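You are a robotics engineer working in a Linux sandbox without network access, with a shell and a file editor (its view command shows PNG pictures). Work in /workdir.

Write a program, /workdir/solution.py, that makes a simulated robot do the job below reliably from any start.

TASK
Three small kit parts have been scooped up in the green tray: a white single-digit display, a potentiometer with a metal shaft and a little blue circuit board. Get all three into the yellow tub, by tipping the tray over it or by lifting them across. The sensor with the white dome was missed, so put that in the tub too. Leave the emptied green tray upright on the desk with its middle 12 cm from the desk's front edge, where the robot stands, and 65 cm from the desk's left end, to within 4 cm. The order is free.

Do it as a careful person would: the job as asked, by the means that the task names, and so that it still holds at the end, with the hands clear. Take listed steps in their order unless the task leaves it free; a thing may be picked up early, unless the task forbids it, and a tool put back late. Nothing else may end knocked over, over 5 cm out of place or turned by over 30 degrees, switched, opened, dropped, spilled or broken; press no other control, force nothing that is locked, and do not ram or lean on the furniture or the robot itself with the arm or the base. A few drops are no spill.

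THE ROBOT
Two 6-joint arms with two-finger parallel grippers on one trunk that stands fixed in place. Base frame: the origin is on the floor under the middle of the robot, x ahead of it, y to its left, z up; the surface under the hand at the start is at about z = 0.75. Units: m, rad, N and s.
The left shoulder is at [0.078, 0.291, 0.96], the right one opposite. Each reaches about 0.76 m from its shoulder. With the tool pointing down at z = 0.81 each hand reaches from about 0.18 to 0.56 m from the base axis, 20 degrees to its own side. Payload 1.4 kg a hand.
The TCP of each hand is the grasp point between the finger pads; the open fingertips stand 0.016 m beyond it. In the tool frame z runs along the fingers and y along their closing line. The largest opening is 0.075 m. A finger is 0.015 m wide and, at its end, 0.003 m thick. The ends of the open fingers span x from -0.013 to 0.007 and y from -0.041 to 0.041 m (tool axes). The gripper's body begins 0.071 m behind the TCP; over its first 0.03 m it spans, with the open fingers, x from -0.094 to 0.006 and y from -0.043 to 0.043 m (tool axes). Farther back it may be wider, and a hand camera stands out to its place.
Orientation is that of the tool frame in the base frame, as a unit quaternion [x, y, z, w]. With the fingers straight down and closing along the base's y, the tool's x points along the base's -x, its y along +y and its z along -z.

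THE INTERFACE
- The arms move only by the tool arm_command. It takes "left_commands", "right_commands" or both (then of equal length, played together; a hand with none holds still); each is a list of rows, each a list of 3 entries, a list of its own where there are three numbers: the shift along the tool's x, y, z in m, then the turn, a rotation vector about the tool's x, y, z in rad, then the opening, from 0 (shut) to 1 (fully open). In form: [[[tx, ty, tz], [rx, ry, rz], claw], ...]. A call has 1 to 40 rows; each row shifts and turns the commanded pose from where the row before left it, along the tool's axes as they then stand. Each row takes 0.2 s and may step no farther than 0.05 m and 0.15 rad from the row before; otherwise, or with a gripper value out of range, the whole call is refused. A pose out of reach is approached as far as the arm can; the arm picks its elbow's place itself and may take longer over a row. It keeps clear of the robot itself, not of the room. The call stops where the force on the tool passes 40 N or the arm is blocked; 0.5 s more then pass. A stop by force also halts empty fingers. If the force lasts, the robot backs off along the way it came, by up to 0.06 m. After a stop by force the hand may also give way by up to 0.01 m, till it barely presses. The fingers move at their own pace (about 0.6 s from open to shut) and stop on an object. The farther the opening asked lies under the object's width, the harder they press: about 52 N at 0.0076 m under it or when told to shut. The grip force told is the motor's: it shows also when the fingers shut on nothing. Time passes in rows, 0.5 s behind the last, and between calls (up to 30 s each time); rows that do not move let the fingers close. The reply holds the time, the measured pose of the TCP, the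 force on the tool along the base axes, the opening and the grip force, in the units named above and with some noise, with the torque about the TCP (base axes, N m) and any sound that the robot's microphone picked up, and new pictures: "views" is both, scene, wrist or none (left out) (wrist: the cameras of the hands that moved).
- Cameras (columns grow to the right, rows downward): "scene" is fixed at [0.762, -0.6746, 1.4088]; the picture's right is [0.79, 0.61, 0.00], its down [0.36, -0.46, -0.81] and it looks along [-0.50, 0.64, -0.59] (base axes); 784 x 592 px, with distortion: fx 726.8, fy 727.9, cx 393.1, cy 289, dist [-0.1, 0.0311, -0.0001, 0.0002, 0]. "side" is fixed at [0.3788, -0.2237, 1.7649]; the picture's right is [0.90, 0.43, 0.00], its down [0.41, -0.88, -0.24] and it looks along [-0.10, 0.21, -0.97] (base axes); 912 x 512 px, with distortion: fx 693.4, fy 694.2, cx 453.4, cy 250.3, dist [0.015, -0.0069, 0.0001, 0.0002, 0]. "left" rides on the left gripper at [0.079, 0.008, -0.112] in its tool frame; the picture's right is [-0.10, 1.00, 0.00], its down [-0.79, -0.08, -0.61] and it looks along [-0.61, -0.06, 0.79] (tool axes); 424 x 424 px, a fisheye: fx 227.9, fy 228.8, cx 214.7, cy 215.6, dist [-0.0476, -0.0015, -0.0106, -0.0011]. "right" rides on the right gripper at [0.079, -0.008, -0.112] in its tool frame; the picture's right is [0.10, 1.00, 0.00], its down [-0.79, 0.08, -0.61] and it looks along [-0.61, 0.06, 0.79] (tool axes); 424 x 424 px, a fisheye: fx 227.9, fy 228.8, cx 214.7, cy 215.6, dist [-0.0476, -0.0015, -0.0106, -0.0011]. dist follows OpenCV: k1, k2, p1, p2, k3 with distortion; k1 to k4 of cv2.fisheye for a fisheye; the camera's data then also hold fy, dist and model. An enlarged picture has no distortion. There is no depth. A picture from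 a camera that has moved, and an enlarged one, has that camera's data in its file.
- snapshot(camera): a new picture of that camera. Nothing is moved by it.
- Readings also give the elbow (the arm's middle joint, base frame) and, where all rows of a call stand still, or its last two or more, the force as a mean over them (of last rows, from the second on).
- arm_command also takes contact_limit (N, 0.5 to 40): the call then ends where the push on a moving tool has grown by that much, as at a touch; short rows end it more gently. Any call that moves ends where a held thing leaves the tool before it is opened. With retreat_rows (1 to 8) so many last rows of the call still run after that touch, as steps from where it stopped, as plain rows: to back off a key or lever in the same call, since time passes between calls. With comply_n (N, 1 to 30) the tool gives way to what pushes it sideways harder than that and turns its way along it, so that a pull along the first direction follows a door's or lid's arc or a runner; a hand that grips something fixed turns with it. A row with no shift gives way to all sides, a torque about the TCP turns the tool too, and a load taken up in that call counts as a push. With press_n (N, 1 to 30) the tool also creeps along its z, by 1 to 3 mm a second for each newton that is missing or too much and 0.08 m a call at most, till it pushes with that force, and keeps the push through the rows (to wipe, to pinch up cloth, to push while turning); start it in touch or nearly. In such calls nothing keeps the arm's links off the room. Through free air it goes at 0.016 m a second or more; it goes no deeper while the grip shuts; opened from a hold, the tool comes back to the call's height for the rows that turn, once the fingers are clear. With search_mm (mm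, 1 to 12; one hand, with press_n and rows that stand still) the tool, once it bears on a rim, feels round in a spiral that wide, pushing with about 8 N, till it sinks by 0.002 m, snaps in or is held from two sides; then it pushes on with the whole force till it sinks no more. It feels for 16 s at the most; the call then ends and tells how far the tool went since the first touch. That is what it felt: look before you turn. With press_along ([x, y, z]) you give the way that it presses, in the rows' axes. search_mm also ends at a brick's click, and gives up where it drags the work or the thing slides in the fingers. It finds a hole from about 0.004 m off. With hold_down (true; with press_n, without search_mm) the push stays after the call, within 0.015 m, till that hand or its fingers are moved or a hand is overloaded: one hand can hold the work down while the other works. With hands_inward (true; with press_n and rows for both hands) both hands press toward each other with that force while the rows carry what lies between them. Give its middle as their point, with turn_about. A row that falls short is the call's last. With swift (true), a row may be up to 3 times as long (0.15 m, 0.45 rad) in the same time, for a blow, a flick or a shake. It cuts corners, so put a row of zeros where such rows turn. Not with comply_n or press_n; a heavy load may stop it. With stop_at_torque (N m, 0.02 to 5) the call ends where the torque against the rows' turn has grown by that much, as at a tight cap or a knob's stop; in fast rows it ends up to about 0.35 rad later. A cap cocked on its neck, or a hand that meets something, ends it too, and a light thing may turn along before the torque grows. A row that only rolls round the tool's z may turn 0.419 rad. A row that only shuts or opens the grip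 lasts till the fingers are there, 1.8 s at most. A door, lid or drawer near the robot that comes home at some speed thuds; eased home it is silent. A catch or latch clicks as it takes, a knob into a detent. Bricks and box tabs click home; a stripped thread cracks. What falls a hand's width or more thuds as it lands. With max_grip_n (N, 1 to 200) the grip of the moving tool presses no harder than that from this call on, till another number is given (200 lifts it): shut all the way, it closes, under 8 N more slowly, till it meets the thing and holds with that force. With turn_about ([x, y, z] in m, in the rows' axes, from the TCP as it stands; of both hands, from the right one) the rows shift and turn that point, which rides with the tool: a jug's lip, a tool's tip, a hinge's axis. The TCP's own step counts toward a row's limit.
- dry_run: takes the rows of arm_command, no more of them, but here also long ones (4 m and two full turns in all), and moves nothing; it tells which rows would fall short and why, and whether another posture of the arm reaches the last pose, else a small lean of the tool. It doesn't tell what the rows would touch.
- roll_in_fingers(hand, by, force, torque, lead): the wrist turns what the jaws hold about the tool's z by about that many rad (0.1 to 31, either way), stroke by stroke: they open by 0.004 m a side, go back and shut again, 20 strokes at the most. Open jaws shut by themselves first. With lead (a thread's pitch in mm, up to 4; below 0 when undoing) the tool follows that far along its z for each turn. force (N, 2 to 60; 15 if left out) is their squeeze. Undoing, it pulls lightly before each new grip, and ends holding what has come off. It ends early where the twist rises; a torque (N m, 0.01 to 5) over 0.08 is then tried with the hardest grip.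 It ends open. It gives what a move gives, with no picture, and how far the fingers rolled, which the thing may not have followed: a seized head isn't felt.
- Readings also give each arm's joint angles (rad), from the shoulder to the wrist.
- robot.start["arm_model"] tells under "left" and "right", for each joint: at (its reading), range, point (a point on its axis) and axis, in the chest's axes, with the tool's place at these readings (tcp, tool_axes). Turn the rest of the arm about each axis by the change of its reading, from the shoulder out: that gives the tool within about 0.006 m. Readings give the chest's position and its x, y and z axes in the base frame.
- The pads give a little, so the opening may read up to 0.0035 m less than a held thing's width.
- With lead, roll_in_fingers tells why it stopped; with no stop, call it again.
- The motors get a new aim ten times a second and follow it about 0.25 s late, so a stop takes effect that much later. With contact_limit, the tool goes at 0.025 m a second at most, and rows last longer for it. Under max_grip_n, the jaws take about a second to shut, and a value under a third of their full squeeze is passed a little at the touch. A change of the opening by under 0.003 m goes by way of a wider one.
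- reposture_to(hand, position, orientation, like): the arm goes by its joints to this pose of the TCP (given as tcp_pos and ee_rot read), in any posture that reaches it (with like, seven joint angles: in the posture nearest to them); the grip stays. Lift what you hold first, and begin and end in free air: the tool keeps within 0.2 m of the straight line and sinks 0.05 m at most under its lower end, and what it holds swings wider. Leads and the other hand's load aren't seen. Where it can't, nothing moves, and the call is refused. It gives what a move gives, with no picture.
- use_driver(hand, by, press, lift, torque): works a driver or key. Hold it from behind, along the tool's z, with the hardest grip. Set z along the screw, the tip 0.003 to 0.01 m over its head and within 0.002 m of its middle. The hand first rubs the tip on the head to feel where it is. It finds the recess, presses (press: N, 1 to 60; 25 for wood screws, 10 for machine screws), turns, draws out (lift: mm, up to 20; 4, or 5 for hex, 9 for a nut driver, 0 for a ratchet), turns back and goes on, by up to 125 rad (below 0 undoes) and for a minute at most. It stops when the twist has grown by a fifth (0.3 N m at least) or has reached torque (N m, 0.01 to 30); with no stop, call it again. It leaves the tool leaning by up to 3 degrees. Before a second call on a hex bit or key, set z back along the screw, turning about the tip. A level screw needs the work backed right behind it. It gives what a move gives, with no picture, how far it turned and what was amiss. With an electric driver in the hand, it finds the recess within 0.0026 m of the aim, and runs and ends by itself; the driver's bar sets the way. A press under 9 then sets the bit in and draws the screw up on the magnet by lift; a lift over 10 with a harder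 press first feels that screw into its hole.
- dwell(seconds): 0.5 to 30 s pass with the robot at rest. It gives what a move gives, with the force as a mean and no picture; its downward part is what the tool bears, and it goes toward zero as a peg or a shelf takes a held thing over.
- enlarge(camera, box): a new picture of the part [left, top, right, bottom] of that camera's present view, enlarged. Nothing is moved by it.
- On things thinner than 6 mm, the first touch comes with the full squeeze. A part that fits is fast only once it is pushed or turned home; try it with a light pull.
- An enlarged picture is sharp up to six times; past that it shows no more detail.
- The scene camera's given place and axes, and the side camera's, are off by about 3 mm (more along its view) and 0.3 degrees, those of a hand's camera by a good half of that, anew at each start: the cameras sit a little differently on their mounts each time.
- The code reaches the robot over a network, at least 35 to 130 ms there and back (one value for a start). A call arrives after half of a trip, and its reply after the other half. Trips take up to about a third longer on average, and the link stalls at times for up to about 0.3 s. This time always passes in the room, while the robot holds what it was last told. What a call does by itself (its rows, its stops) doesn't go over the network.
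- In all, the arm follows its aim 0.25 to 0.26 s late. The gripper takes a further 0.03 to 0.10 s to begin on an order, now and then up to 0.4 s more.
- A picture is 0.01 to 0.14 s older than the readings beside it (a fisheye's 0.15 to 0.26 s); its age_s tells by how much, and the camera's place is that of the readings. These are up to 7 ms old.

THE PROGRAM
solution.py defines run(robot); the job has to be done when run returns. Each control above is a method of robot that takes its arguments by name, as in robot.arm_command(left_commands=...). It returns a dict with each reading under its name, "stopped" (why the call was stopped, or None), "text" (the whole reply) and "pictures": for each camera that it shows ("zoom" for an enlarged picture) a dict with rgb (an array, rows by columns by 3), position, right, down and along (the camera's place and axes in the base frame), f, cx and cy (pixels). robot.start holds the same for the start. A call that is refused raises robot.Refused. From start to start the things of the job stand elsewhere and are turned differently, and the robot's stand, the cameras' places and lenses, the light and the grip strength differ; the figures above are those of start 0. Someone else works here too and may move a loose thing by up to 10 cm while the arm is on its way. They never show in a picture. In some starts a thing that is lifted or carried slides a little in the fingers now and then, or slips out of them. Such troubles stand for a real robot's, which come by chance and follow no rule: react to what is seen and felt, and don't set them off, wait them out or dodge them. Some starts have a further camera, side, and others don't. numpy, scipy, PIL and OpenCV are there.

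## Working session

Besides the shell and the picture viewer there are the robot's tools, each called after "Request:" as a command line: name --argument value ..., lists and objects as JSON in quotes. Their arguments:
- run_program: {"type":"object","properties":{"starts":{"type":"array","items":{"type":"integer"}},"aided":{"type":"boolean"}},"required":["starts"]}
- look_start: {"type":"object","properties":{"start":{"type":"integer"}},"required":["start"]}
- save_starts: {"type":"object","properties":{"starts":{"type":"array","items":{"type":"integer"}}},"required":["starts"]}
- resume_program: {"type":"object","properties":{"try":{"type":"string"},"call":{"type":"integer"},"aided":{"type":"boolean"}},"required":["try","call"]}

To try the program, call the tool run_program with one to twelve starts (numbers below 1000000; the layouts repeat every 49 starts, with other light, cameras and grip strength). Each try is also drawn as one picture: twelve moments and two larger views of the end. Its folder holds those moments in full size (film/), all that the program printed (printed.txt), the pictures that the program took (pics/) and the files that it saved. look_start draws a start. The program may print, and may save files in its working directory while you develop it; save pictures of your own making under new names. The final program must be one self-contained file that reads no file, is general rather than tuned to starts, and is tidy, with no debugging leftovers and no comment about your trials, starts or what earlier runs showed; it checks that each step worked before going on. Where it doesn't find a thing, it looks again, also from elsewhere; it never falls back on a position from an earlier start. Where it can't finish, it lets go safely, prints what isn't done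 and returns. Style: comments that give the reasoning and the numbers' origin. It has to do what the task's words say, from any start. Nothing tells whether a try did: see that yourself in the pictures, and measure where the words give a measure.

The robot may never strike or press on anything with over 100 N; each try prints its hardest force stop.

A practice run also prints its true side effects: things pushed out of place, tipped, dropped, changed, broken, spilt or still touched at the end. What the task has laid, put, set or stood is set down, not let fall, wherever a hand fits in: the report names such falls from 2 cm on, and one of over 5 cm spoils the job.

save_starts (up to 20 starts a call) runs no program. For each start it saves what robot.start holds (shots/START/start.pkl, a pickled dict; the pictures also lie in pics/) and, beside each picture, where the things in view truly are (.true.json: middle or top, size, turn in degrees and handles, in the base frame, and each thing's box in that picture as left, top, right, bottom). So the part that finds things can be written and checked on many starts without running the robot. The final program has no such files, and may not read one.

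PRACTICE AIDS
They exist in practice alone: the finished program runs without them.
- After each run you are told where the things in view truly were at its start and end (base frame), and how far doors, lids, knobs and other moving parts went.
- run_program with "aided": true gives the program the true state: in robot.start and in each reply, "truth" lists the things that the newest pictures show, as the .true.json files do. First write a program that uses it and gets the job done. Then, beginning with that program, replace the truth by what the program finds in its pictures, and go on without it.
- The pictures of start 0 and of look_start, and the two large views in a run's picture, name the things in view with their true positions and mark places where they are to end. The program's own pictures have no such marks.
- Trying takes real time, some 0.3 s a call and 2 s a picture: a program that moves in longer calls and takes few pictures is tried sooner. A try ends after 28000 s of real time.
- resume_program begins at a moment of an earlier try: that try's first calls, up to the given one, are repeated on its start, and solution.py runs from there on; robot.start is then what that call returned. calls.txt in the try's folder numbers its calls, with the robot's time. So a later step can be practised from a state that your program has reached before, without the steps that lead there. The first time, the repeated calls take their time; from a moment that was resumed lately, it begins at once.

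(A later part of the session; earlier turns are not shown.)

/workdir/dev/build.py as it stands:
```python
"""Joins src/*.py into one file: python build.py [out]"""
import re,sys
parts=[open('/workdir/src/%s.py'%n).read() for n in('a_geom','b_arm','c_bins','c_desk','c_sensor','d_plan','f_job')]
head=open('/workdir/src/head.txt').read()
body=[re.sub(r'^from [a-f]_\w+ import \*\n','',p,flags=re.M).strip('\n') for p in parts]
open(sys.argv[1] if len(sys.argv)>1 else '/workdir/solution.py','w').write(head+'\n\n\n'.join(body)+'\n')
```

```bash
cd /workdir; sed -n 311,600p src/f_job.py; cat dev/watch.py dev/spy.py
```

```text
            raise Trouble("the fingers do not hold the tray's wall")
        self.ground.bare |= tray.outside(WORKSPACE.at(DESK)) < 0
        rim = tray.rim()[0][::3]
        load = (np.vstack([rim, rim - 0.016 * UP]) - pinch.place) @ pinch.axes
        arm.glide(pinch.place + 0.008 * UP, pinch.axes, speed=0.03)
        travel(arm, [self.clutter()[1], self.bins[TUB]], end.place + 0.008 * UP, end.axes, load, speed=0.07)
        arm.glide(end.place, end.axes, speed=0.03)
        arm.settle(end.place, end.axes, within=0.003, tries=2)
        turn = end.axes @ pinch.axes.T
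        self.bins[TRAY] = Bin(TRAY, end.place + turn @ (tray.middle - pinch.place),
                              tray.yaw + rotvec(turn)[2], rough=True)
        arm.fingers(pinch.opening)
        arm.glide(end.place + (RUN_IN + HOVER) * UP, end.axes)
        self.parts = parts_in_tray(self.inspect(arm, TRAY), self.bins[TRAY])

    # Taking the small things

    def best_arm(self, thing):
        """The arm that can both take a thing there and set it down in the tub."""
        load = PAD + 0.012 * np.vstack([np.eye(3), -np.eye(3)])

        def cost(arm):
            return (plan_grasp(arm, self.obstacles(thing), thing).cost
                    + plan_release(arm, self.obstacles(), self.bins[TUB], load, 0.034).cost
                    + 8 * arm.span(thing.middle))

        return min(self.arms, key=cost)

    def arm_for(self, place):
        """The best arm for a small thing whose shape is not known yet."""
        chart = Chart(place, 0.02, 0.002)
        disc = np.linalg.norm(chart.xy - place[:2], axis=-1) < 0.012
        return self.best_arm(Part(chart, disc, DESK + WALL, np.float32(disc)))

    def take_from_tray(self, is_sensor=False):
        self.carrier = self.carrier or self.arm_for(self.bins[TRAY].middle)
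        arm = self.use(self.carrier)
        self.parts = parts_in_tray(self.inspect(arm, TRAY), self.bins[TRAY])
        if not self.parts:
            return
        obstacles = self.obstacles()
        options = []
        for part in self.parts:
            around = [Hollow(self.bins[TRAY]), *(other for other in self.parts if other is not part)]
            options.append((plan_grasp(arm, obstacles + around, part, self.shun), part))
        plan, part = min(options, key=lambda option: option[0].cost)
        if plan.place is None:
            self.carrier = None
            raise Trouble('the parts are out of reach')
        self.hover(arm, plan, obstacles)
        if checked := self.confirm(arm, TRAY, plan):
            self.pick(arm, checked, (part.cloud - plan.place) @ plan.axes, is_sensor)

    def locate_sensor(self):
        """Enlarge the likeliest places of each whole picture until one is the sensor. In
        full view it scores 0.6 to 0.85; other things score up to 0.5."""
        # What the fixed cameras miss is most likely hidden by the box.
        near = self.ground.behind_box(self.fixed[self.cameras[0]].position)
        for _, view, enlarge in self.vantages(AHEAD if near is None else near):
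            for place in apart(sensor_candidates(view, 5), self.not_sensor):
                zoom = enlarge(place, 0.04)
                sensor = fit_sensor(zoom, place, 0.012)
                if sensor.likeness > 0.55:
                    sensor.middle = zoom.on_plane(zoom.project(sensor.middle), Sensor.STANDING)
                    return sensor
        self.not_sensor.clear()
        raise Trouble('the sensor was not found')

    def sight_sensor(self, arm):
        """Measure the sensor from the hand. Its height is known, which sets the arm's."""
        known = self.sensor
        view = arm.look(known.middle, 0.04)
        # From under 25 degrees above it, its distance and its turn show too poorly.
        grazing = unit(view.position - known.middle)[2] < np.sin(np.radians(25))
        found = fit_sensor(view, known.middle, 0.022, known.yaw if grazing else None)
        if found.likeness < (0.35 if grazing else 0.47):
            self.sensor = None
            self.not_sensor.append(known.middle)
            raise Trouble('the sensor is not where it seemed to be')
        shift = np.r_[known.middle[:2], Sensor.STANDING] - found.middle
        slack = 0.004 if np.linalg.norm(shift) < 0.02 else 1.0
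        place = arm.pose[0]
        arm.learn(np.eye(3), shift, np.array([1, 1, 1, slack, slack, 0.001]))
        found.middle = found.middle + arm.pose[0] - place
        self.sensor = found
        return found

    def take_in_sight(self, arm, sight, is_sensor):
        """Take a thing outside the tray. The arm's error changes with its posture, so
        `sight` measures the thing anew until the hand hovers where it is to grasp."""
        plan = NO_PLAN
        for _ in range(5):
            thing = sight()
            last, obstacles = plan, self.obstacles(thing)
            plan = plan_grasp(arm, obstacles, thing, self.shun, last.axes)
            if plan.place is None:
                raise Trouble('a thing lies out of reach')
            if (last.place is not None and np.linalg.norm(plan.place - last.place) < 0.012
                    and np.linalg.norm(plan.axes - last.axes) < 0.16):
                break
            self.hover(arm, plan, obstacles)
        self.pick(arm, plan, (thing.cloud - plan.place) @ plan.axes, is_sensor)

    def take_sensor(self):
        self.sensor = self.sensor or self.locate_sensor()
        arm = self.use(self.best_arm(self.sensor))
        self.look_from_above(arm, self.sensor.middle)
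        self.take_in_sight(arm, partial(self.sight_sensor, arm), True)

    def sight_stray(self, arm, place):
        """The small thing that lies at a place, on the wood or on the mat."""
        view, chart = arm.look(place, 0.06), Chart(place, 0.05, 0.001)
        region = np.linalg.norm(chart.xy - place[:2], axis=-1) < 0.05
        floor = DESK + 0.002 * (WORKSPACE.read(np.float32(self.ground.bare), place[None])[0] < 0.5)
        for known in self.bins.values():
            region &= known.silhouette(view, chart, floor + 0.006) == 0
        near = [part for part in find_parts(view, chart, floor, region)
                if 1.2e-4 < part.area < 12e-4 and np.linalg.norm(part.middle - place) < 0.025]
        if not near:
            self.not_stray.append(place)
            raise Trouble('what looked like a dropped thing is none')
        return min(near, key=lambda part: np.linalg.norm(part.middle - place))

    def take_stray(self, is_sensor):
        """Look for a thing that was dropped, nearest first to where it was last held."""
        for name, view, _ in self.vantages(self.last_touch):
            places = self.ground.newcomers(view, self.before.get(name), self.bins.values())
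            places = [place for place in apart(places, self.not_stray)
                      if np.linalg.norm((place - self.last_touch)[:2]) < 0.45]
            if places:
                place = min(places, key=lambda place: np.linalg.norm(place - self.last_touch))
                break
        else:
            self.tries[self.fetch_sensor if is_sensor else self.fetch_part] += 3
            raise Trouble('the dropped thing is out of sight')
        arm = self.use(self.arm_for(place))
        self.look_from_above(arm, place)
        if is_sensor:
            upright = fit_sensor(arm.look(place, 0.04), place, 0.022)
            if upright.likeness > 0.52:
                self.sensor = upright
                return
        self.take_in_sight(arm, partial(self.sight_stray, arm, place), is_sensor)

    def fetch_part(self):
        self.take_stray(False)

    def fetch_sensor(self):
        self.take_from_tray(True)
        if not self.parts:
            self.take_stray(True)
        self.parts = []

    def pick(self, arm, plan, points, is_sensor):
        """Pinch and lift a thing whose points are given in tool axes."""
        self.shun.append(plan.axes[:, 1])
        self.last_touch = plan.place
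        self.sensor_touched |= is_sensor
        # A poor pinch can push the sensor out of reach; in the tray it costs only a try.
        if self.approach(arm, plan) > (0.004 if is_sensor else 0.007):
            raise Trouble('the fingers met something on their way in')
        if arm.fingers(0.0, max_grip_n=20) < EMPTY:
            raise Trouble('the fingers caught nothing')
        self.load = Load(arm, points[::len(points) // 80 + 1], plan, is_sensor)
        self.tries[self.deliver] = 0
        # Drawing back a little first takes the thing out from under any rim beside it.
        away = plan.place + 0.01 * (UP - plan.axes[:, 2])
        arm.glide(away, plan.axes)
        arm.glide(np.r_[away[:2], plan.place[2] + CARRY], plan.axes)
        self.hold_on()
        self.shun.clear()

    # Into the tub

    def hold_on(self):
        if self.load.arm.width < EMPTY:
            raise Trouble('the thing has slipped out')

    def deliver(self):
        """Set the load down on the tub's floor, or on what lies there."""
        arm, points = self.load.arm, self.load.points
        for attempt in range(4):
            self.hold_on()
            if attempt:
                self.inspect(arm, TUB)
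            plan = plan_release(arm, self.obstacles(), self.bins[TUB], points, arm.width + 0.009,
                                self.spots, self.shun)
            if plan.place is None:
                raise Trouble('the tub is out of reach')
            travel(arm, self.obstacles(), plan.place + CARRY * UP, plan.axes, points, speed=0.12)
            if plan := self.confirm(arm, TUB, plan):
                break
        else:
            raise Trouble('the tub does not stay in one place')
        self.hold_on()
        self.shun.append(plan.axes[:, 1])
        # Things in the tub are up to 25 mm high; what stops the load sooner is the rim.
        if self.approach(arm, plan, plan.place + TUB.height * UP) > 0.025:
            raise Trouble("the load met the tub's rim")
        self.hold_on()
        arm.fingers(plan.opening)
        self.spots.append(np.r_[(plan.place + plan.axes @ points.mean(0))[:2], self.bins[TUB].middle[2]])
        self.load, self.let_go, self.last_touch = None, self.load, arm.pose[0]
        self.shun.clear()
        arm.glide(plan.place + CARRY * UP, plan.axes)

    def count(self):
        """A thing is in the tub if it left the fingers between its walls, or else if more
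        of its floor is covered than before; a thing covers 1 to 7 cm^2."""
        filled = filling(self.inspect(self.use(self.let_go.arm), TUB), self.bins[TUB])
        tub = self.bins[TUB]
        within = tub.outside(self.last_touch) < -0.008 and self.last_touch[2] < tub.middle[2] + 0.005
        if within or filled > self.filled + 1.5e-4:
            self.sensor_done |= self.let_go.is_sensor
            self.parts_done += not self.let_go.is_sensor
        self.filled, self.let_go = filled, None

    # Keeping order

    def recover(self):
        """After a trouble: keep what is still held, get the hands clear, and look afresh."""
        if self.load and self.load.arm.fingers(0.0) < EMPTY:
            self.load, self.let_go, self.last_touch = None, self.load, self.load.arm.pose[0]
        for arm in self.arms:
            place, axes = arm.pose
            if not (self.load and self.load.arm is arm):
                arm.opening = max(arm.opening, arm.width + 0.008, 0.02)
                if place[2] < DESK + CARRY:
                    arm.fingers(arm.opening)
            if place[2] < DESK + CARRY:
                arm.glide(np.r_[place[:2], DESK + CARRY + 0.015], axes)
        if not self.load:
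            self.survey()
        self.shaken = False

    def put_back(self):
        """A load that cannot be delivered is set down, if possible where it was taken."""
        arm, points, grasp, _ = self.load
        with suppress(Trouble):
            travel(arm, self.obstacles(), grasp.place + CARRY * UP, grasp.axes, points, speed=0.12)
        place, axes = arm.pose
        with suppress(Trouble):
            arm.glide(np.r_[place[:2], grasp.place[2] + 0.002], axes, speed=0.04)
        arm.fingers(arm.width + 0.009)
        self.load, self.shaken = None, True
        self.carrier = next(other for other in self.arms if other is not arm)

    def next_step(self):
        """The first step that is needed and has not used up its tries."""
        sensor_astray = not self.sensor_done and self.sensor_touched and not self.sensor
        found_bins = len(self.bins) == 2
        steps = [(self.recover, self.shaken, 50),
                 (self.deliver, self.load, 3),
                 (self.put_back, self.load, 30),
                 (self.count, self.let_go, 16),
                 (self.begin, not self.before, 3),
                 (self.find_goal, self.goal is None, 3),
                 (self.shift_tray, found_bins and self.goal is not None and self.tray_off() > 0.02, 8),
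                 (self.take_from_tray, found_bins and self.parts != [], 14),
                 (self.fetch_part, self.last_touch is not None and self.parts == []
                  and self.parts_done < PARTS, 6),
                 (self.fetch_sensor, sensor_astray, 6),
                 (self.take_sensor, found_bins and not self.sensor_done, 6),
                 (self.survey, not self.checked, 4)]
        return next((step for step, needed, limit in steps if needed and self.tries[step] < limit), None)

    def work(self):
        while step := self.next_step():
            self.tries[step] += 1
            self.checked = step == self.survey
            try:
                step()
            except (Trouble, self.robot.Refused) as trouble:
                print(f'Trouble in {step.__name__}: {trouble}')
                self.shaken = True

    def undone(self):
        placed = self.goal is not None and self.tray_off() < 0.035
        return [text for text, done in (
            (f'only {self.parts_done} of the {PARTS} parts were seen to reach the tub', self.parts_done >= PARTS),
            ('the tray is not known to be empty', self.parts == []),
            ('the sensor was not seen to reach the tub', self.sensor_done),
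            ('the tray is not at its place', placed)) if not done]


def run(robot):
    job = Job(robot)
    job.work()
    undone = job.undone()
    print('Not done: ' + '; '.join(undone) if undone else 'Done.')
from spy import *
import f_job,d_plan,functools
from f_job import *
from t13 import eul
from data import deskf
mm=lambda x:(np.asarray(x)*1000).round(1)
def trace(spy,obj,name,before=None,after=None):
    f=getattr(obj,name)
    @functools.wraps(f)
    def g(*a,**k):
        if before: before(*a,**k)
        try: r=f(*a,**k)
        except Trouble as e:
            if not hasattr(e,'seen'): e.seen=1; spy.note('TROUBLE',name,e)
            raise
        if after: after(r,*a,**k)
        return r
    setattr(obj,name,g)
def instrument(S,J):
    T=S.T
    def err(k):
        t=T.get(KEY[0] if k is TRAY else KEY[1]); b=J.bins.get(k)
        if not b: return ['none']
        if not t: return [b.middle[:2].round(3),np.degrees(b.yaw).round(1)]
        return mm((b.middle-t['c'])[:2]),np.degrees(wrap(b.yaw-np.radians(t['yaw']),k.period)).round(1)
    def insp(r,arm,k,*a): S.note('inspect',arm.side,k.name,*err(k),np.degrees(arm.error[:6]).round(1),mm(arm.error[6:]).round()); keep(S,'inspect '+k.name,r,bin=(J.bins[k].middle,J.bins[k].yaw))
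    trace(S,J,'inspect',after=insp)
    trace(S,J,'glance',after=lambda r,arm,k:S.note('glance',k.name,r and (mm((r.middle-J.bins[k].middle)[:2]),np.degrees(wrap(r.yaw-J.bins[k].yaw,k.period)).round(1)),*err(k)))
    def surv(r):
        S.note('survey',*err(TRAY),*err(TUB))
        for c,v in J.fixed.items(): keep(S,'parked '+c,v)
    trace(S,J,'survey',after=surv)
    trace(S,J,'search',before=lambda arm,k:S.note('SEARCH',k.name))
    trace(S,J,'approach',after=lambda r,arm,p,*a:S.note('approach',arm.side,mm(r),eul(p,arm),'o',mm(p.opening),'err',mm(arm.pose[0]-p.place),'bend %.2f'%(arm.joints[2]-.24)))
    trace(S,J,'sight_sensor',after=lambda r,arm:S.note('sight',round(r.likeness,2),r.middle,np.degrees(r.yaw).round()))
    trace(S,J,'sight_stray',after=lambda r,arm,p:S.note('stray',p,r.middle,int(r.area*1e6)))
    trace(S,J,'count',after=lambda r:S.note('count',J.parts_done,J.sensor_done,int(J.filled*1e6)))
    def goal(r):
        S.note('goal',J.goal)
        if 'desk' in T: S.note('goal err',mm((J.goal-deskf(T)(.28,.1))@rot(UP*np.radians(T['desk']['yaw']+90))))
    trace(S,J,'find_goal',after=goal)
    for n in('shift_tray','take_from_tray','take_sensor','find_goal','recover','fetch_part','fetch_sensor','deliver','put_back'):
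        trace(S,J,n,before=lambda *a,n=n:S.note('==',n))
    for a in J.arms:
        trace(S,a,'fingers',after=lambda r,o,**k:S.note('  fingers',round(o,4),r))
        trace(S,a,'check_eye',after=lambda r,a=a:S.note('  eye',a.side,r,mm(a.eye_error)))
        trace(S,a,'look',after=lambda r,*p,a=a:keep(S,('zoom ' if p else 'wide ')+a.side,r,pose=a.pose,at=p))
    def fs(r,v,near,rad,yaw=None): S.note('  fit_sensor',near,round(r.likeness,2)); keep(S,'sensor',v,near=near,r=rad)
    trace(S,f_job,'fit_sensor',after=fs)
    trace(S,f_job,'parts_in_tray',after=lambda r,*a:S.note('  parts',[int(p.area*1e6) for p in r]))
    trace(S,f_job,'find_front',after=lambda r,*a:S.note('  front',round(np.degrees(r.inward),1),r.point,round(r.length,2)))
    trace(S,f_job,'find_end',after=lambda r,v,f,a,b:(S.note('  end',r),keep(S,'lookout' if b==1.2 else 'endzoom',v)))
    import c_bins
    trace(S,c_bins,'fit_rim',after=lambda r,*a,**k:r[2]<.7 and S.note('  level share',round(r[2],2)))
    trace(S,f_job,'fit_rim',after=lambda r,*a,**k:r[2]<.7 and S.note('  rim share',round(r[2],2)))
    trace(S,J.ground,'newcomers',after=lambda r,*a:S.note('  newcomers',[p[:2].round(3) for p in r]))
class Enough(Exception): pass
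def run(robot,side=True,troubles=5):
    S=Spy(robot,side); J=Job(S); instrument(S,J)
    def stop():
        if J.tries[J.recover]>troubles or S.t>800: raise Enough
    trace(S,J,'next_step',before=stop)
    try: J.work(); print(J.undone() or 'Done')
    except Enough: print('ENOUGH')
    except Exception: S.note(traceback.format_exc()); print('CRASH',traceback.format_exc()[-200:])
    S.note('END',*[(k[:6],(S.T[k]['c']).round(3)) for k in KEY if k in S.T]); dump()
def sensor_only(robot,side=False,troubles=2):
    S=Spy(robot,side); J=Job(S); instrument(S,J)
    try:
        J.begin()
        for k in range(troubles+1):
            try: J.take_sensor(); break
            except Trouble as t: print('Trouble',t); J.recover()
        if J.load: S.dwell(seconds=1.0); print('held',J.load.arm.width)
    except Exception: S.note(traceback.format_exc()); print('CRASH',traceback.format_exc()[-200:])
    S.note('END',*[(k[:6],(S.T[k]['c']).round(3)) for k in KEY if k in S.T]); dump()

def sensor_many(robot,side=False,times=3):
    S=Spy(robot,side); J=Job(S); instrument(S,J); T=S.T
    def pos(): t=T['motion sensor']; return '%s y%s t%s'%(mm(t['c']-c0).round(),t['yaw'],t.get('tilt',0))
    def app(r,arm,p,*a): print(eul(p,arm),'err',mm(arm.pose[0]-p.place),'T%.2f'%np.linalg.norm(arm.reading[arm.side+'_ft_torque']),end=' ')
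    trace(S,J,'approach',after=app)
    try:
        J.begin(); arm=J.arms[1]; J.park(J.arms[0]); arm.fingers(.075); arm.check_eye(); J.inspect(arm,TUB); J.ground.add(arm.look())
        J.sensor=J.locate_sensor(); c0=T['motion sensor']['c']
        for k in range(times):
            try:
                J.look_from_above(arm,J.sensor.middle); J.take_in_sight(arm,partial(J.sight_sensor,arm),True)
                g=J.load.grasp; w=arm.width; arm.look(); print('w%.1f'%(w*1000),pos(),end=' ')
                J.look_from_above(arm,J.bins[TUB].middle); arm.look(); print('carried w%.1f'%(arm.width*1000),end=' '); J.hold_on()
                travel(arm,J.obstacles(),g.place+CARRY*UP,g.axes,speed=.12); away=g.place+.01*(UP-g.axes[:,2]); arm.glide(np.r_[away[:2],g.place[2]+CARRY],g.axes); arm.glide(away,g.axes); arm.glide(g.place,g.axes,speed=.03); arm.settle(g.place,g.axes)
                arm.fingers(g.opening); J.load=None; arm.glide(away,g.axes); arm.glide(g.place+.04*UP,g.axes); arm.look(); print('back',pos())
            except Trouble as t: print('Trouble',t); J.recover(); J.let_go=None; J.shun.clear()
            if not J.sensor: break
    except Exception: S.note(traceback.format_exc()); print('CRASH',traceback.format_exc()[-200:])
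    dump()

def settle_test(robot):
    import b_arm
    S=Spy(robot,False); J=Job(S); J.park(J.arms[0]); arm=J.arms[1]; rng=np.random.default_rng(1); D=np.radians
    def pose(bend):
        if bend is None: return np.array([.36,-.1,.87])+rng.normal(0,.02,3)*[1,1,.2],tool_axes(D(30+rng.normal(0,20)),D(15))
        ax=tool_axes(D(39),D(57),D(-25)); p=np.array([.66,-.035,.83])+rng.normal(0,.003,3); u=heading(arm.bearing(p))
        while arm.chain.bend(arm.solve(p,ax))>bend: p=p+.0002*u
        return p,ax
    for bend in(.23,.30,.40):
      for b_arm.LEVER in(.08,.2):
        R=[]
        for k in range(6):
            p,ax=pose(bend); row=[]
            try:
                arm.glide(p+[-.06,-.02,.1],ax,.18); arm.anchor(); arm.glide(p+HOVER*UP,ax,.18); arm.anchor()
                arm.glide(p+.018*UP,ax); row+=[arm.pose[0]-p-.018*UP]
                arm.anchor(); arm.settle(p+.018*UP,ax,tries=2); arm.anchor(); row+=[arm.pose[0]-p-.018*UP]
                arm.glide(p,ax,.03); row+=[arm.pose[0]-p]
                for i in range(3): arm.settle(p,ax,tries=1); row+=[arm.pose[0]-p]
                R.append(row); S.note(bend,b_arm.LEVER,mm(row).ravel(),arm.chain.bend(arm.joints).round(2),np.degrees(rotvec(arm.pose[1]@ax.T)).round(1))
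            except Trouble as t: print(t)
        R=np.array(R); print(bend,b_arm.LEVER,'rms',mm(np.sqrt((R**2).sum(2).mean(0))),'max',mm(np.linalg.norm(R,axis=2).max(0)),'z',mm(R[:,:,2].mean(0)))
    dump()

def pinch_map(robot,trials,site=(.33,-.72)):
    """Carries the sensor to free wood and tries sloped pinches on it: (tilt, roll, core x, core z, askew) each."""
    S=Spy(robot,False); J=Job(S); T=S.T; D=np.radians; site=np.r_[site,.7603]
    def true(): t=T['motion sensor']; return t['c'].copy(),t['yaw'],t.get('tilt',0)
    try:
        J.begin(); arm=J.use(J.arms[1]); J.take_sensor(); g=J.load.grasp; s=J.sensor; print(eul(g,arm),mm((s.core-g.place)@g.axes)); Sensor.STANDING=.7603
        want=arm.bearing(site)+D(15)-np.pi/2
        def put(place,axes,s,opening,high):
            sw=arm.bearing(site)-arm.bearing(s.middle); turn=rot(UP*(sw+wrap(want-s.yaw-sw,np.pi))); p=site+turn@(place-s.middle); ax=turn@axes
            if high:
                if not arm.reaches(p,ax): print('unreachable put'); turn=rot(UP*sw); p=site+turn@(place-s.middle); ax=turn@axes
                travel(arm,J.obstacles(),p+CARRY*UP,ax,speed=.12)
            arm.glide(p+.008*UP,ax); arm.anchor(); arm.glide(p,ax,.03); arm.settle(p,ax); arm.fingers(opening); arm.glide(p+.03*UP-.02*ax[:,2],ax)
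            J.sensor=Sensor(np.r_[site,want],1)
        put(g.place,g.axes,s,g.opening,True); J.load=None
        for tilt,roll,cx,cz,askew in trials:
            arm.opening=.05; p=J.sensor.middle; ax=tool_axes(arm.bearing(p)+D(5),D(35)); travel(arm,[],p-ax@[.04,0,.09],ax)
            s=J.sight_sensor(arm); c0,y0,t0=true()
            if t0: print('tilted'); break
            def plan(s):
                ax=tool_axes(0,D(tilt),D(roll)); a=s.yaw+D(askew)-np.arctan2(ax[1,1],ax[0,1]); b=arm.bearing(s.middle); ax=rot(UP*(b+wrap(a-b,np.pi)))@ax
                e=(s.cloud-s.core)@ax[:,1]; return Plan(0,s.core+ax[:,1]*(e.min()+e.max())/2-ax@[cx/1000,0,cz/1000],ax,np.ptp(e)+.010)
            J.hover(arm,plan(s),[]); s=J.sight_sensor(arm); pl=plan(s); h=pl.place[2]-tips_below(pl.axes,pl.opening)-.75
            e=J.approach(arm,pl); rel=(s.core-arm.pose[0])@arm.pose[1]*1000
            keep(S,'final',arm.look(s.middle,.04),trial=(tilt,roll,cx,cz),pose=arm.pose,sensor=(s.middle,s.yaw))
            w=arm.fingers(0.,max_grip_n=20); row='t%d r%d a%d core %d,%d got %.1f,%.1f h%.1f w%.1f'%(tilt,roll,askew,cx,cz,rel[0],rel[2],h*1000,w*1000)
            try:
                if w>.01:
                    up=pl.place+.012*UP; arm.glide(up,pl.axes); arm.glide(up-.03*heading(arm.bearing(up)),pl.axes,.12); arm.glide(up,pl.axes,.12)
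            except Trouble as t: row+=' LEFT'
            arm.look(s.middle,.04); c,y,t=true(); held=arm.width>.01
            u=heading(s.yaw+np.pi/2); u=u*np.sign(u@heading(arm.bearing(c))); d=(c-c0-(arm.pose[0]-pl.place)*held)
            row+=' %s w%.1f fwd %.0f up %.0f turn %.0f tilt %s'%('HELD' if held else 'lost',arm.width*1000,d@u*1000,d[2]*1000,np.degrees(wrap(D(y-y0))),t); S.note(row); print(row)
            if held: put(pl.place,pl.axes,s,pl.opening,False)
            else:
                arm.fingers(pl.opening); arm.glide(pl.place+.03*UP-.02*pl.axes[:,2],pl.axes); J.sensor=Sensor(np.r_[c[:2],.7603,s.yaw],1)
                if np.linalg.norm(c[:2]-site[:2])>.03 or abs(wrap(s.yaw+D(y-y0)-want,np.pi))>.6:
                    J.ground.bare[:]|=np.linalg.norm(WORKSPACE.xy-site[:2],axis=-1)<.2; J.shun.clear(); J.take_sensor(); g=J.load.grasp; put(g.place,g.axes,J.sensor,g.opening,True); J.load=None
    except Exception: S.note(traceback.format_exc()); print('CRASH',traceback.format_exc()[-300:])
    dump()
"""Development harness: records truth, pictures and moves; not part of the final program."""
import sys; sys.path.insert(0,'/workdir/src'); sys.path.insert(0,'/workdir/dev')
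import pickle,time,traceback,warnings,numpy as np,cv2
warnings.simplefilter('ignore'); np.set_printoptions(suppress=True,linewidth=200,precision=4)
OUT=open('notes.txt','w'); LOG=[]; CALLS=[]
KEY=('parts tray','spent cell tub','motion sensor','single-digit display','potentiometer','motor driver board')
class Spy:
    def __init__(s,robot,side=True):
        s.robot=robot; s.start=dict(robot.start); s.T={}; s.t=0; s.n=0; s.Refused=robot.Refused; s.upd(robot.start)
        if not side: s.start['pictures']={k:v for k,v in s.start['pictures'].items() if k!='side'}
    def upd(s,r):
        s.t=r.get('time',s.t)
        for t in r.get('truth',[]):
            n=t['name']; c=np.array(t.get('centre',t.get('top')))
            if n in KEY and n in s.T and np.linalg.norm((c-s.T[n]['c'])[:2])>.003: s.note('   MOVED',n,s.T[n]['c'],'->',c,t.get('yaw'),t.get('tilt'))
            s.T[n]=dict(t,c=c)
    def note(s,*a): print('%5.1f #%d'%(s.t,s.n),*a,file=OUT,flush=True)
    def __getattr__(s,name):
        f=getattr(s.robot,name)
        def call(**kw):
            r=f(**kw); s.n+=1; s.upd(r); CALLS.append((s.n,name,kw,{k:v for k,v in r.items() if k not in('pictures','truth')}))
            if name=='arm_command':
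                ex=[l for l in r['text'].split('\n') if not l.startswith(('left_','right_','chest','time','left joints','right joints'))]
                ex+=[l for l in r['text'].split('\n') if 'out of reach' in l and l not in ex]
                ex=[l for l in ex if 'stops so far' not in l]
                if ex or r['stopped']: s.note('   TEXT',r['stopped'],ex)
                for side in('left','right'):
                    if side+'_commands' in kw and np.linalg.norm(r[side+'_contact_force'])>18: s.note('   FORCE',r[side+'_contact_force'],r[side+'_tcp_pos'])
            return r
        return call
def keep(spy,tag,v,**kw):
    d={k:np.copy(x) if isinstance(x,np.ndarray) else x for k,x in v.__dict__.items() if k not in('rgb','colours','hand')}
    LOG.append(dict(tag=tag,n=spy.n,png=cv2.imencode('.png',v.rgb)[1],view=d,hand=cv2.imencode('.png',np.uint8(v.hand>.1))[1],T={k:spy.T[k] for k in KEY+('desk',) if k in spy.T},**kw))
def dump(): pickle.dump(LOG,open('log.pkl','wb')); pickle.dump(CALLS,open('calls.pkl','wb'))
def trace(spy,obj,name,before=None,after=None):
    f=getattr(obj,name)
    def g(*a,**k):
        if before: before(*a,**k)
        r=f(*a,**k)
        if after: after(r,*a,**k)
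        return r
    setattr(obj,name,g)
```

```bash
cd /workdir; cp solution.py dev/stub_pinch.py; cp -r src /tmp/src_038; python dev/build.py; wc -l solution.py; cat dev/t75.py dev/t76.py dev/data.py dev/sh.py dev/ed.py
```

```text
2029 solution.py
from t13 import *
import warnings; warnings.simplefilter('ignore')
ims=[];lab=[]
for e in logs(sys.argv[1],'final'):
    v=e['v']; im=np.ascontiguousarray(v.rgb[...,::-1]); im=np.uint8(255*(im/255)**.6); p,ax=e['pose']; S=Sensor(np.r_[e['sensor'][0],e['sensor'][1]],1)
    for q in v.project(S.cloud): cv2.circle(im,tuple(np.int32(q)),2,(0,0,255),-1)
    F=fit_sensor(v,S.middle,.008); 
    print(e['trial'],'refit',round(F.likeness,2),((F.middle-S.middle)@ax*1000).round(1),'true-believed',((e['T']['motion sensor']['c']-S.middle)*1000).round(0),'tilt',np.degrees(np.arccos(-ax[2,2])).round(1))
    ims.append(cv2.resize(im[::-1,::-1],(520,520))); lab.append(str(e['trial']))
mont(ims[:6],'/tmp/a.png',3,1.0,lab[:6])
from t13 import *
import warnings; warnings.simplefilter('ignore')
for pat in sys.argv[1:]:
  for e in logs(pat,'sensor'):
    v=e['v']; t=e['T'].get('motion sensor')
    if t is None or t.get('tilt',0) or v.position[2]>1.2 or np.linalg.norm(t['c'][:2]-e['near'][:2])>.02: continue
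    f=fit_sensor(v,e['near'],.012); d=f.middle-v.position; u=unit(d); el=np.degrees(np.arcsin(-u[2]))
    if f.likeness<.35: continue
    print(e['run'],'#%d'%e['n'],'like %.2f elev %2.0f dist %3.0f'%(f.likeness,el,np.linalg.norm(d)*1000),'dz %.1f'%((f.middle[2]-.7623)*1000),'along(fit-near) %.1f'%((f.middle-e['near'])@u*1000),'fit-true xy',((f.middle-t['c'])[:2]*1000).round(1),'yaw err %.0f'%np.degrees(wrap(f.yaw-np.radians(t['yaw']),np.pi)))
import sys,json,pickle,glob; sys.path.insert(0,'/workdir/src'); sys.path.insert(0,'/workdir/dev')
import numpy as np,cv2
from mont import mont
np.set_printoptions(suppress=True,linewidth=200,precision=4)
def start(s): return pickle.load(open(f'/workdir/shots/{s}/start.pkl','rb'))
def truth(s):
    T={}
    for f in glob.glob(f'/workdir/shots/{s}/pics/*.true.json'):
        d=json.load(open(f))
        for t in (d if isinstance(d,list) else d.get('things',d.get('truth'))): T.setdefault(t['name'],dict(t,c=np.array(t.get('centre',t.get('top')))))
    return T
def deskf(T):
    d=T['desk']; a=np.radians(d['yaw']+90); R=np.array([[np.cos(a),-np.sin(a),0],[np.sin(a),np.cos(a),0],[0,0,1]])
    return lambda x,y,z=.75: np.stack(np.broadcast_arrays(np.asarray(x)-.65,np.asarray(y)+.2,z),-1)@R.T+[d['c'][0],d['c'][1],0]
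def logs(pattern,tag=''):
    from a_geom import View
    for f in sorted(glob.glob(f'/workdir/runs/{pattern}/log.pkl')):
        for e in pickle.load(open(f,'rb')):
            if e['tag'].startswith(tag):
                v=View.__new__(View); v.__dict__.update(e['view']); v.rgb=cv2.imdecode(e['png'],1); v.hand=cv2.imdecode(e['hand'],0).astype(np.float32) if 'hand' in e else np.zeros(v.rgb.shape[:2],np.float32); e['v']=v; e['run']=f.split('/')[-2]; yield e
# python sh.py pattern cols size tag1 tag2 ... : montage of logged pictures
from data import *
pat,cols,size=sys.argv[1],int(sys.argv[2]),int(sys.argv[3]); ims=[];lab=[]
for p in pat.split(','):
  for e in logs(p):
    if any(e['tag']==t or (t.endswith('*') and e['tag'].startswith(t[:-1])) for t in sys.argv[4:]):
        i=e['v'].rgb[...,::-1]; k=size/max(i.shape[:2]); i=cv2.resize(i,None,fx=k,fy=k,interpolation=cv2.INTER_AREA)
        if not e['tag'].startswith(('parked','zoom s')) and e['v'].position[2]<1.35: i=i[::-1,::-1]
        ims.append(np.ascontiguousarray(i)); lab.append(e['run'][9:]+' #%d '%e['n']+e['tag'])
mont(ims,'/tmp/a.png',cols,1.0,lab)
def sub(path,old,new,count=1):
    path='/workdir/src/'+path+'.py'
    s=open(path).read(); assert s.count(old)>=1,(path,old[:80]); open(path,'w').write(s.replace(old,new,count))
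```

Request:
run_program --starts '[2,4]' --aided false

```text
start 2: the program ran to its end; ended at 294 s after 179 calls; force stops 0; side effects: none; picture: runs/039_start2/film.png
truly, at the start (base frame, m): motion sensor middle [0.619, -0.107, 0.764], turned -34.0 degrees; spent cell tub top [0.349, -0.062, 0.752], turned -136.0 degrees; motor driver board middle [0.437, 0.1, 0.76], turned -90.0 degrees; single-digit display middle [0.375, 0.097, 0.759], turned -90.0 degrees; potentiometer middle [0.406, 0.105, 0.762], turned -90.0 degrees; parts tray middle [0.392, 0.11, 0.763], turned 0.0 degrees; desk middle [0.65, -0.2, 0.375], turned -90.0 degrees; left kit box clip middle [0.557, 0.261, 0.766], turned to 80.0 degrees (shut 0.0, open 80.0); remote right key middle [0.515, -0.37, 0.759], slid to -0.0 (shut 0.0, open 0.0); remote three key middle [0.511, -0.352, 0.759], slid to -0.0 (shut 0.0, open 0.0); remote six key middle [0.509, -0.342, 0.759], slid to -0.0 (shut 0.0, open 0.0); remote nine key middle [0.506, -0.332, 0.759], slid to -0.0 (shut 0.0, open 0.0); remote hash key middle [0.504, -0.323, 0.759], slid to -0.0 (shut 0.0, open 0.0); remote ok key middle [0.526, -0.368, 0.759], slid to -0.0 (shut 0.0, open 0.0); remote down key middle [0.523, -0.359, 0.759], slid to -0.0 (shut 0.0, open 0.0); remote up key middle [0.528, -0.378, 0.759], slid to -0.0 (shut 0.0, open 0.0)
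truly, at the end (base frame, m): motion sensor middle [0.344, -0.074, 0.77], turned -54.0 degrees; spent cell tub top [0.349, -0.062, 0.752], turned -136.0 degrees; motor driver board middle [0.359, -0.074, 0.758], turned -143.0 degrees; single-digit display middle [0.334, -0.055, 0.758], turned -136.0 degrees; potentiometer middle [0.352, -0.045, 0.76], turned -129.0 degrees; parts tray middle [0.283, 0.093, 0.762], turned -2.0 degrees; desk middle [0.65, -0.2, 0.375], turned -90.0 degrees; remote right key middle [0.515, -0.37, 0.759], slid to -0.0 (shut 0.0, open 0.0); remote three key middle [0.511, -0.352, 0.759], slid to -0.0 (shut 0.0, open 0.0); remote six key middle [0.509, -0.342, 0.759], slid to -0.0 (shut 0.0, open 0.0); remote nine key middle [0.506, -0.332, 0.759], slid to -0.0 (shut 0.0, open 0.0); remote hash key middle [0.504, -0.323, 0.759], slid to -0.0 (shut 0.0, open 0.0); remote up key middle [0.528, -0.378, 0.759], slid to -0.0 (shut 0.0, open 0.0); remote ok key middle [0.526, -0.368, 0.759], slid to -0.0 (shut 0.0, open 0.0); remote down key middle [0.523, -0.359, 0.759], slid to -0.0 (shut 0.0, open 0.0); remote two key middle [0.521, -0.35, 0.759], slid to -0.0 (shut 0.0, open 0.0)
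truly, parts that move: left kit box clip turns from 0 (shut) to 80 (open) degrees: 80 at the start, 80 to 80 on the way, 80 at the end; remote right key slides from 0 (shut) to 0 (open) mm: -0 at the start, -0 to -0 on the way, -0 at the end; remote three key slides from 0 (shut) to 0 (open) mm: -0 at the start, -0 to -0 on the way, -0 at the end; remote six key slides from 0 (shut) to 0 (open) mm: -0 at the start, -0 to -0 on the way, -0 at the end; remote nine key slides from 0 (shut) to 0 (open) mm: -0 at the start, -0 to -0 on the way, -0 at the end; remote hash key slides from 0 (shut) to 0 (open) mm: -0 at the start, -0 to -0 on the way, -0 at the end; remote ok key slides from 0 (shut) to 0 (open) mm: -0 at the start, -0 to -0 on the way, -0 at the end; remote down key slides from 0 (shut) to 0 (open) mm: -0 at the start, -0 to -0 on the way, -0 at the end
Done.

start 4: the program ran to its end; ended at 296 s after 180 calls; force stops 0; side effects: none; picture: runs/039_start4/film.png
truly, at the start (base frame, m): motion sensor middle [0.669, -0.107, 0.764], turned -34.0 degrees; spent cell tub top [0.332, -0.045, 0.752], turned -44.0 degrees; motor driver board middle [0.487, 0.1, 0.76], turned -90.0 degrees; single-digit display middle [0.425, 0.097, 0.759], turned -90.0 degrees; potentiometer middle [0.456, 0.105, 0.762], turned -90.0 degrees; parts tray middle [0.442, 0.11, 0.763], turned 0.0 degrees; desk middle [0.7, -0.2, 0.375], turned -90.0 degrees; spent cell tub middle [0.332, -0.045, 0.775], turned -44.0 degrees; sleeved remote control middle [0.569, -0.344, 0.756], turned -168.0 degrees; left kit box clip middle [0.607, 0.261, 0.766], turned to 80.0 degrees (shut 0.0, open 80.0); kit box lid middle [0.642, 0.164, 0.772], turned to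 186.0 degrees (shut 0.0, open 186.0); fresh alkaline cell middle [0.607, -0.49, 0.761], turned -90.0 degrees; jumper wire middle [0.584, -0.029, 0.755], turned 0.0 degrees; sealed character display pack middle [0.529, -0.215, 0.761], turned 0.0 degrees; jumper wire middle [0.588, -0.026, 0.755], turned 0.0 degrees; fan rig switch middle [0.549, -0.67, 0.779], slid to 0.0 (shut 0.0, open 0.008)
truly, at the end (base frame, m): motion sensor middle [0.35, -0.031, 0.768], turned -45.0 degrees; spent cell tub top [0.332, -0.045, 0.752], turned -44.0 degrees; motor driver board middle [0.345, -0.059, 0.763], turned -123.0 degrees; single-digit display middle [0.313, -0.029, 0.758], turned -145.0 degrees; potentiometer middle [0.329, -0.044, 0.76], turned -132.0 degrees; parts tray middle [0.343, 0.078, 0.762], turned 1.0 degrees; desk middle [0.7, -0.2, 0.375], turned -90.0 degrees; fan rig switch middle [0.549, -0.67, 0.779], slid to 0.0 (shut 0.0, open 0.008); pliers middle [0.542, 0.66, 0.758], turned -98.0 degrees; sleeved remote control middle [0.569, -0.344, 0.756], turned -168.0 degrees; fresh alkaline cell middle [0.607, -0.49, 0.761], turned -90.0 degrees
truly, parts that move: left kit box clip turns from 0 (shut) to 80 (open) degrees: 80 at the start, 80 to 80 on the way, 80 at the end; kit box lid turns from 0 (shut) to 186 (open) degrees: 186 at the start, 186 to 186 on the way, 186 at the end; fan rig switch slides from 0 (shut) to 8 (open) mm: 0 at the start, 0 to 0 on the way, 0 at the end; potentiometer shaft turns from 0 (shut) to 300 (open) degrees: 0 at the start, 0 to 0 on the way, 0 at the end; contact spring slides from 0 (shut) to 8 (open) mm: -0 at the start, -0 to -0 on the way, -0 at the end; remote six key slides from 0 (shut) to 0 (open) mm: -0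 at the start, -0 to -0 on the way, -0 at the end; remote nine key slides from 0 (shut) to 0 (open) mm: -0 at the start, -0 to -0 on the way, -0 at the end; remote hash key slides from 0 (shut) to 0 (open) mm: -0 at the start, -0 to -0 on the way, -0 at the end
Done.
```

```bash
cd /workdir/dev; cat t74.py t68.py t13.py res.py; python sh.py 035_start988 3 520 'parked scene' 'wide right' sensor; grep -n -A40 'take_sensor' ../runs/035_start988/notes.txt | cut -c1-200 | head -70
```

```text
from t13 import *
import warnings; warnings.simplefilter('ignore')
D=np.radians
s=int(sys.argv[1]); st=start(s);T=truth(s);f=deskf(T); y0=D(T['desk']['yaw']+90); a=Arm(R_(st),'right')
S=Sensor(np.r_[f(.617,-.108,.7623),y0+D(-35)],1); b=a.bearing(S.middle); print('span',a.span(S.middle),'long axis rel',np.degrees(S.yaw+np.pi/2-b))
H0,sh,_=HANDS['right']
for yaw,roll in((15,-25),(32,0),(22,0),(15,0),(8,0),(0,0),(15,-12),(8,-12),(22,-10),(0,-15)):
  for h in(.002,.005):
    best=None
    for tilt in np.arange(45,70,.5):
        ax=tool_axes(b+D(yaw),D(tilt),D(roll)); c=ax[:,1]; o=.036
        fw=unit(np.cross(c,UP)); up=np.cross(fw,c); corner=ax@[.006,0,.0145]
        for F in np.arange(.012,-.03,-.0005):
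            p=S.core+fw*F-corner; p=p+up*(.752+h+tips_below(ax,o)-p[2])/up[2]
            if a.spare(p,ax)>.025: break
        H=H0.copy(); H[:,1]+=sh*o/2; pts=H@ax.T+p; cz=pts[H[:,0]>.06][:,2].min()
        if cz<.763: break
        loc=(pts-S.middle)@rot(UP*y0); low=pts[:,2]<.79; wall=(.0235-np.tan(D(7))*loc[:,0]-loc[:,1])[low&(loc[:,0]>-.17)].min()
        hold=((np.array([.023,-.006])-loc[:,:2])@heading(D(29))[:2])[pts[:,2]<.769].min()
        best='y%3d r%4d h%d tilt %.1f lowcorner %5.1f core(x,z) %s slope %3.0f askew %3.0f wall %.0f holder %.0f cam %s'%(yaw,roll,h*1000,tilt,F*1000,((S.core-p)@ax*1000).round(1)[[0,2]],np.degrees(np.arcsin(c[2])),np.degrees(wrap(np.arctan2(c[1],c[0])-S.yaw,np.pi)),wall*1000,hold*1000,(loc[H[:,0]>.06][:,:2].mean(0)*1000).round())
    print(best)
from t13 import *
import warnings; warnings.simplefilter('ignore')
for s in map(int,sys.argv[2:]):
  for lb in eval(sys.argv[1]):
    Chain.LEAST_BEND=lb; cam='scene'
    t0=time.time();st=start(s);T=truth(s);f=deskf(T); y0=np.radians(T['desk']['yaw']+90)
    S=Sensor(np.r_[f(.619,-.107,.7623),y0+np.radians(-34)],1); G=Ground(); v=View(st['pictures'][cam]); G.add(v);G.add_box(v)
    ob=G.heaps(np.zeros_like(G.bare),S)
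    for side in ('right','left'):
        a=Arm(R_(st),side)
        gs=plan_grasp(a,ob,S)
        if gs.place is None: print('%2d'%s,lb,side,'span %.3f'%a.span(S.middle),'none'); continue
        H,sh,_=HANDS[side]; H=H.copy(); H[:,1]+=sh*gs.opening/2; pts=H@gs.axes.T+gs.place; cam_z=pts[H[:,0]>.06][:,2].min()
        loc=(pts-S.middle)@rot(UP*y0); low=pts[:,2]<.79; wall=(.0225-np.tan(np.radians(7))*loc[:,0]-loc[:,1])[low&(loc[:,0]>-.17)].min()
        hold=((np.array([.021,-.007])-loc[:,:2])@heading(np.radians(29))[:2])[pts[:,2]<.769].min()
        c=gs.axes[:,1]
        print('%2d'%s,lb,side,'span %.3f'%a.span(S.middle),eul(gs,a),'slope %.0f askew %.0f'%(np.degrees(np.arcsin(c[2])),np.degrees(wrap(np.arctan2(c[1],c[0])-S.yaw,np.pi))),'o%.0f'%(gs.opening*1000),((S.core-gs.place)@gs.axes*1000).round(1),'tips %.3f cam %.3f wall %.0f holder %.0f'%(pts[:,2].min(),cam_z,wall*1000,hold*1000),'bend %.2f'%(a.solve(gs.place,gs.axes)[2]-.24))
from data import *
from d_plan import *
import time
def box(c,yaw,L,W,H,z0):
    x,y,z=grid(np.arange(-L/2,L/2+1e-4,.002),np.arange(-W/2,W/2+1e-4,.002),np.arange(0,H,.003)); return np.c_[x,y,z]@rot(UP*yaw).T+[c[0],c[1],z0]
def rect(chart,c,yaw,L,W): return (abs((chart.xy-c[:2])@rot(UP*yaw)[:2,:2])<[L/2,W/2]).all(-1)
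def clutter(T):
    f=deskf(T); y0=np.radians(T['desk']['yaw']+90); W=WORKSPACE; D=np.radians
    low=rect(W,f(.53,-.109),y0,.1,.08)|rect(W,f(.479,-.214),y0,.075,.127)|rect(W,f(.553,-.199),y0,.08,.067)|rect(W,f(.683,-.123),y0+D(27),.068,.062)|rect(W,f(.56,-.28),y0,.2,.16)
    return [Heap(W,low,.77),Heap(W,rect(W,f(.572,.001),y0+D(-7),.188,.15)|rect(W,f(.592,.164),y0+D(-7),.188,.17),.789)]
def eul(p,a): 
    e=Rotation.from_matrix(p.axes).as_euler('ZYZ'); return '%5.1f y%4.0f t%3.0f r%4.0f'%(p.cost,np.degrees(wrap(e[0]-a.bearing(p.place))),180-np.degrees(e[1]),np.degrees(e[2]))
class R_:
    def __init__(s,st): s.start=st
if __name__=='__main__':
  import warnings; warnings.simplefilter('ignore')
  for s in map(int,sys.argv[1:]):
    t0=time.time();st=start(s);T=truth(s);f=deskf(T); arms=[Arm(R_(st),x) for x in('left','right')]
    tray=Bin(TRAY,T['parts tray']['c'],np.radians(T['parts tray']['yaw'])); tub=Bin(TUB,T['spent cell tub']['c'],np.radians(T['spent cell tub']['yaw']))
    ob=clutter(T); goal=f(.28,.1); y0=np.radians(T['desk']['yaw']+90); t2=Bin(TRAY,goal,tray.yaw)
    sens=box(f(.619,-.107),y0+np.radians(-34),.024,.032,.02,.752); board=box(f(.325,.09),y0,.028,.022,.013,.753)
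    for a in arms:
        sh=plan_shift(a,ob+[tub],[],tray,goal)[0]; g=plan_grasp(a,ob+[tub,t2],board,.753); gs=plan_grasp(a,ob+[tub,t2],sens,.752)
        load=box([0,0],0,.028,.022,.013,.002); r=plan_release(a,ob+[tub,t2],tub,load,.03,.014)
        print('%2d'%s,a.side[0],' | '.join(n+' '+(eul(p,a) if p.place is not None else ' '*21) for n,p in(('shift',sh),('board',g),('sens',gs),('rel',r))),'%.0fs'%(time.time()-t0))
from watch import *
from data import start
def resume(robot,s):
    st=dict(start(s)); st.update({k:v for k,v in robot.start.items() if k not in('pictures',)}); 
    class R:
        Refused=robot.Refused
        def __getattr__(s,n): return getattr(robot,n)
    r=R(); r.start=start(s); S=Spy(r); J=Job(S); 
    for a in J.arms: a.reading=st; a.aim=a.joints; a.opening=a.width
    S.upd(robot.start); return S,J
def run(robot):
    S,J=resume(robot,23); a=J.arms[1]; a.opening=0; T=S.T
    def show(tag):
        v=a.look(a.pose[0]+.01*a.pose[1][:,2],.035); keep(S,'held',v); p,ax=a.read_pose
        print(tag,round(S.t,1),a.width,a.reading['right_gripper_force'],((T['motion sensor']['c']-p)@ax*1000).round(1),T['motion sensor'].get('tilt'))
    try:
        show('0')
        b=-np.radians(50); place=a.chain.base*[1,1,0]+.25*heading(b)+.96*UP
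        path=a.way(a.joints,a.solve(place,tool_axes(b,np.radians(20)))[0])
        for k,p in enumerate(np.array_split(path,5)): a.follow(np.vstack([a.joints,p]),.18); show(k)
    except Trouble as e: print(e)
    dump()
100:219.6 #135 == take_sensor
101-224.6 #139 survey [-1.2 -2.6] -0.5 [-0.8 -2.6] 0.1
102-224.6 #140   fit_sensor [ 0.716  -0.008   0.7623] 0.8
103-237.2 #141   fingers 0.075 0.075
104-238.3 #143   eye right True [-0.3 -0.5  2.7]
105-246.3 #146 inspect right green tray [-1.  -2.7] -0.6 [ 0.4  0.2  0.1  0.1  2.2 -3. ] [-2.  1. -2.]
106-252.0 #151 inspect right yellow tub [-0.  -3.8] 0.0 [ 0.4  0.2  0.1 -0.2  2.1 -3.1] [-3.  1. -2.]
107-258.5 #156   fit_sensor [ 0.716  -0.0066  0.7623] 0.85
108-258.5 #156 sight 0.85 [ 0.717  -0.0107  0.7626] 144.0
109-263.9 #159   fit_sensor [ 0.717  -0.0107  0.7626] 0.54
110-263.9 #159 sight 0.54 [ 0.7165 -0.0106  0.762 ] 144.0
111-272.6 #165 approach right 1.0  21.2 y  15 t 57 r -25 o 37.3 err [ 0.5 -0.7 -0.6] bend 0.36
112-276.0 #166    MOVED motion sensor [ 0.72  -0.007  0.764] -> [0.734 0.    0.764] -5.0 0
113-276.0 #166   fingers 0.0 0.0
114:276.0 #166 TROUBLE take_sensor the fingers caught nothing
115-276.0 #166 == recover
116-277.8 #167   fingers 0.02 0.0201
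117-286.0 #172 survey [-1.2 -2.6] -0.5 [-0.7 -2.7] 0.1
118:286.0 #172 == take_sensor
119-298.2 #175   fit_sensor [ 0.7165 -0.0106  0.762 ] 0.77
120-298.2 #175 sight 0.77 [ 0.7246 -0.0036  0.7643] -4.0
121-304.3 #178   fit_sensor [ 0.7246 -0.0036  0.7643] 0.49
122-304.3 #178 sight 0.49 [ 0.7286 -0.0067  0.7633] -4.0
123-312.6 #184 approach right 1.1  46.3 y  13 t 62 r -33 o 39.6 err [-0.7 -0.3 -0.8] bend 0.34
124-316.4 #185    MOVED motion sensor [0.734 0.    0.764] -> [0.746 0.008 0.764] -4.0 0
125-316.4 #185   fingers 0.0 0.0
126:316.4 #185 TROUBLE take_sensor the fingers caught nothing
127-316.4 #185 == recover
128-318.1 #186   fingers 0.02 0.0201
129-326.6 #191 survey [-1.2 -2.6] -0.5 [-0.7 -2.6] 0.1
130:326.6 #191 == take_sensor
131-340.1 #194   fit_sensor [ 0.7286 -0.0067  0.7633] 0.76
132-340.1 #194 sight 0.76 [0.7344 0.003  0.7631] -2.0
133-346.7 #197   fit_sensor [0.7344 0.003  0.7631] 0.5
134-346.7 #197 sight 0.5 [ 0.7401 -0.0003  0.762 ] -2.0
135-356.0 #204 approach right 5.4  87.6 y  20 t 66 r -42 o 37.0 err [1.6 0.4 5.2] bend 0.38
136:356.0 #204 TROUBLE take_sensor the fingers met something on their way in
137-356.0 #204 == recover
138-357.6 #205   fingers 0.0455 0.0453
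139-365.9 #210 survey [-1.4 -2.4] -0.5 [-0.7 -2.6] 0.1
140:365.9 #210 == take_sensor
141-379.0 #213   fit_sensor [ 0.7401 -0.0003  0.762 ] 0.77
142-379.0 #213 sight 0.77 [0.7354 0.0032 0.7625] -2.0
143-385.0 #216   fit_sensor [0.7354 0.0032 0.7625] 0.63
144-385.0 #216 sight 0.63 [0.7351 0.0072 0.7613] -2.0
145-395.9 #224    FORCE [-14.8, -7.3, 13.8] [0.7319, -0.0019, 0.7906]
146-395.9 #224 approach right 8.8 115.0 y  -9 t 68 r  38 o 38.0 err [1.3 2.2 8.5] bend 0.44
147:395.9 #224 TROUBLE take_sensor the fingers met something on their way in
148-395.9 #224 == recover
149-397.6 #225   fingers 0.0471 0.0471
150-406.1 #230 survey [-1.3 -2.6] -0.5 [-0.6 -2.7] 0.1
151:406.1 #230 == take_sensor
152-418.6 #233   fit_sensor [0.7351 0.0072 0.7613] 0.76
153-418.6 #233 sight 0.76 [0.7366 0.0034 0.7627] 177.0
154-424.9 #236   fit_sensor [0.7366 0.0034 0.7627] 0.48
155-424.9 #236 sight 0.48 [0.7405 0.0005 0.7616] 177.0
156:424.9 #236 TROUBLE take_sensor a thing lies out of reach
157-424.9 #236 == recover
158-427.6 #237   fingers 0.0467 0.0468
159-435.4 #242 survey [-1.3 -2.5] -0.5 [-0.7 -2.6] 0.1
160:435.4 #242 == take_sensor
161-447.1 #245   fit_sensor [0.7405 0.0005 0.7616] 0.53
162-447.1 #245 sight 0.53 [0.7418 0.0036 0.7647] 172.0
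163:447.1 #245 TROUBLE take_sensor a thing lies out of reach
164-447.1 #245 == recover
165-453.9 #249 survey [-1.3 -2.5] -0.5 [-0.8 -2.6] 0.1
166-453.9 #252 survey [-1.3 -2.5] -0.5 [-0.7 -2.6] 0.1
167-453.9 #252 END ('parts ', array([0.382, 0.176, 0.762])) ('spent ', array([0.374, 0.068, 0.752])) ('motion', array([0.746, 0.008, 0.764])) ('single', array([0.365, 0.08 , 0.758])) ('potent', array(
```

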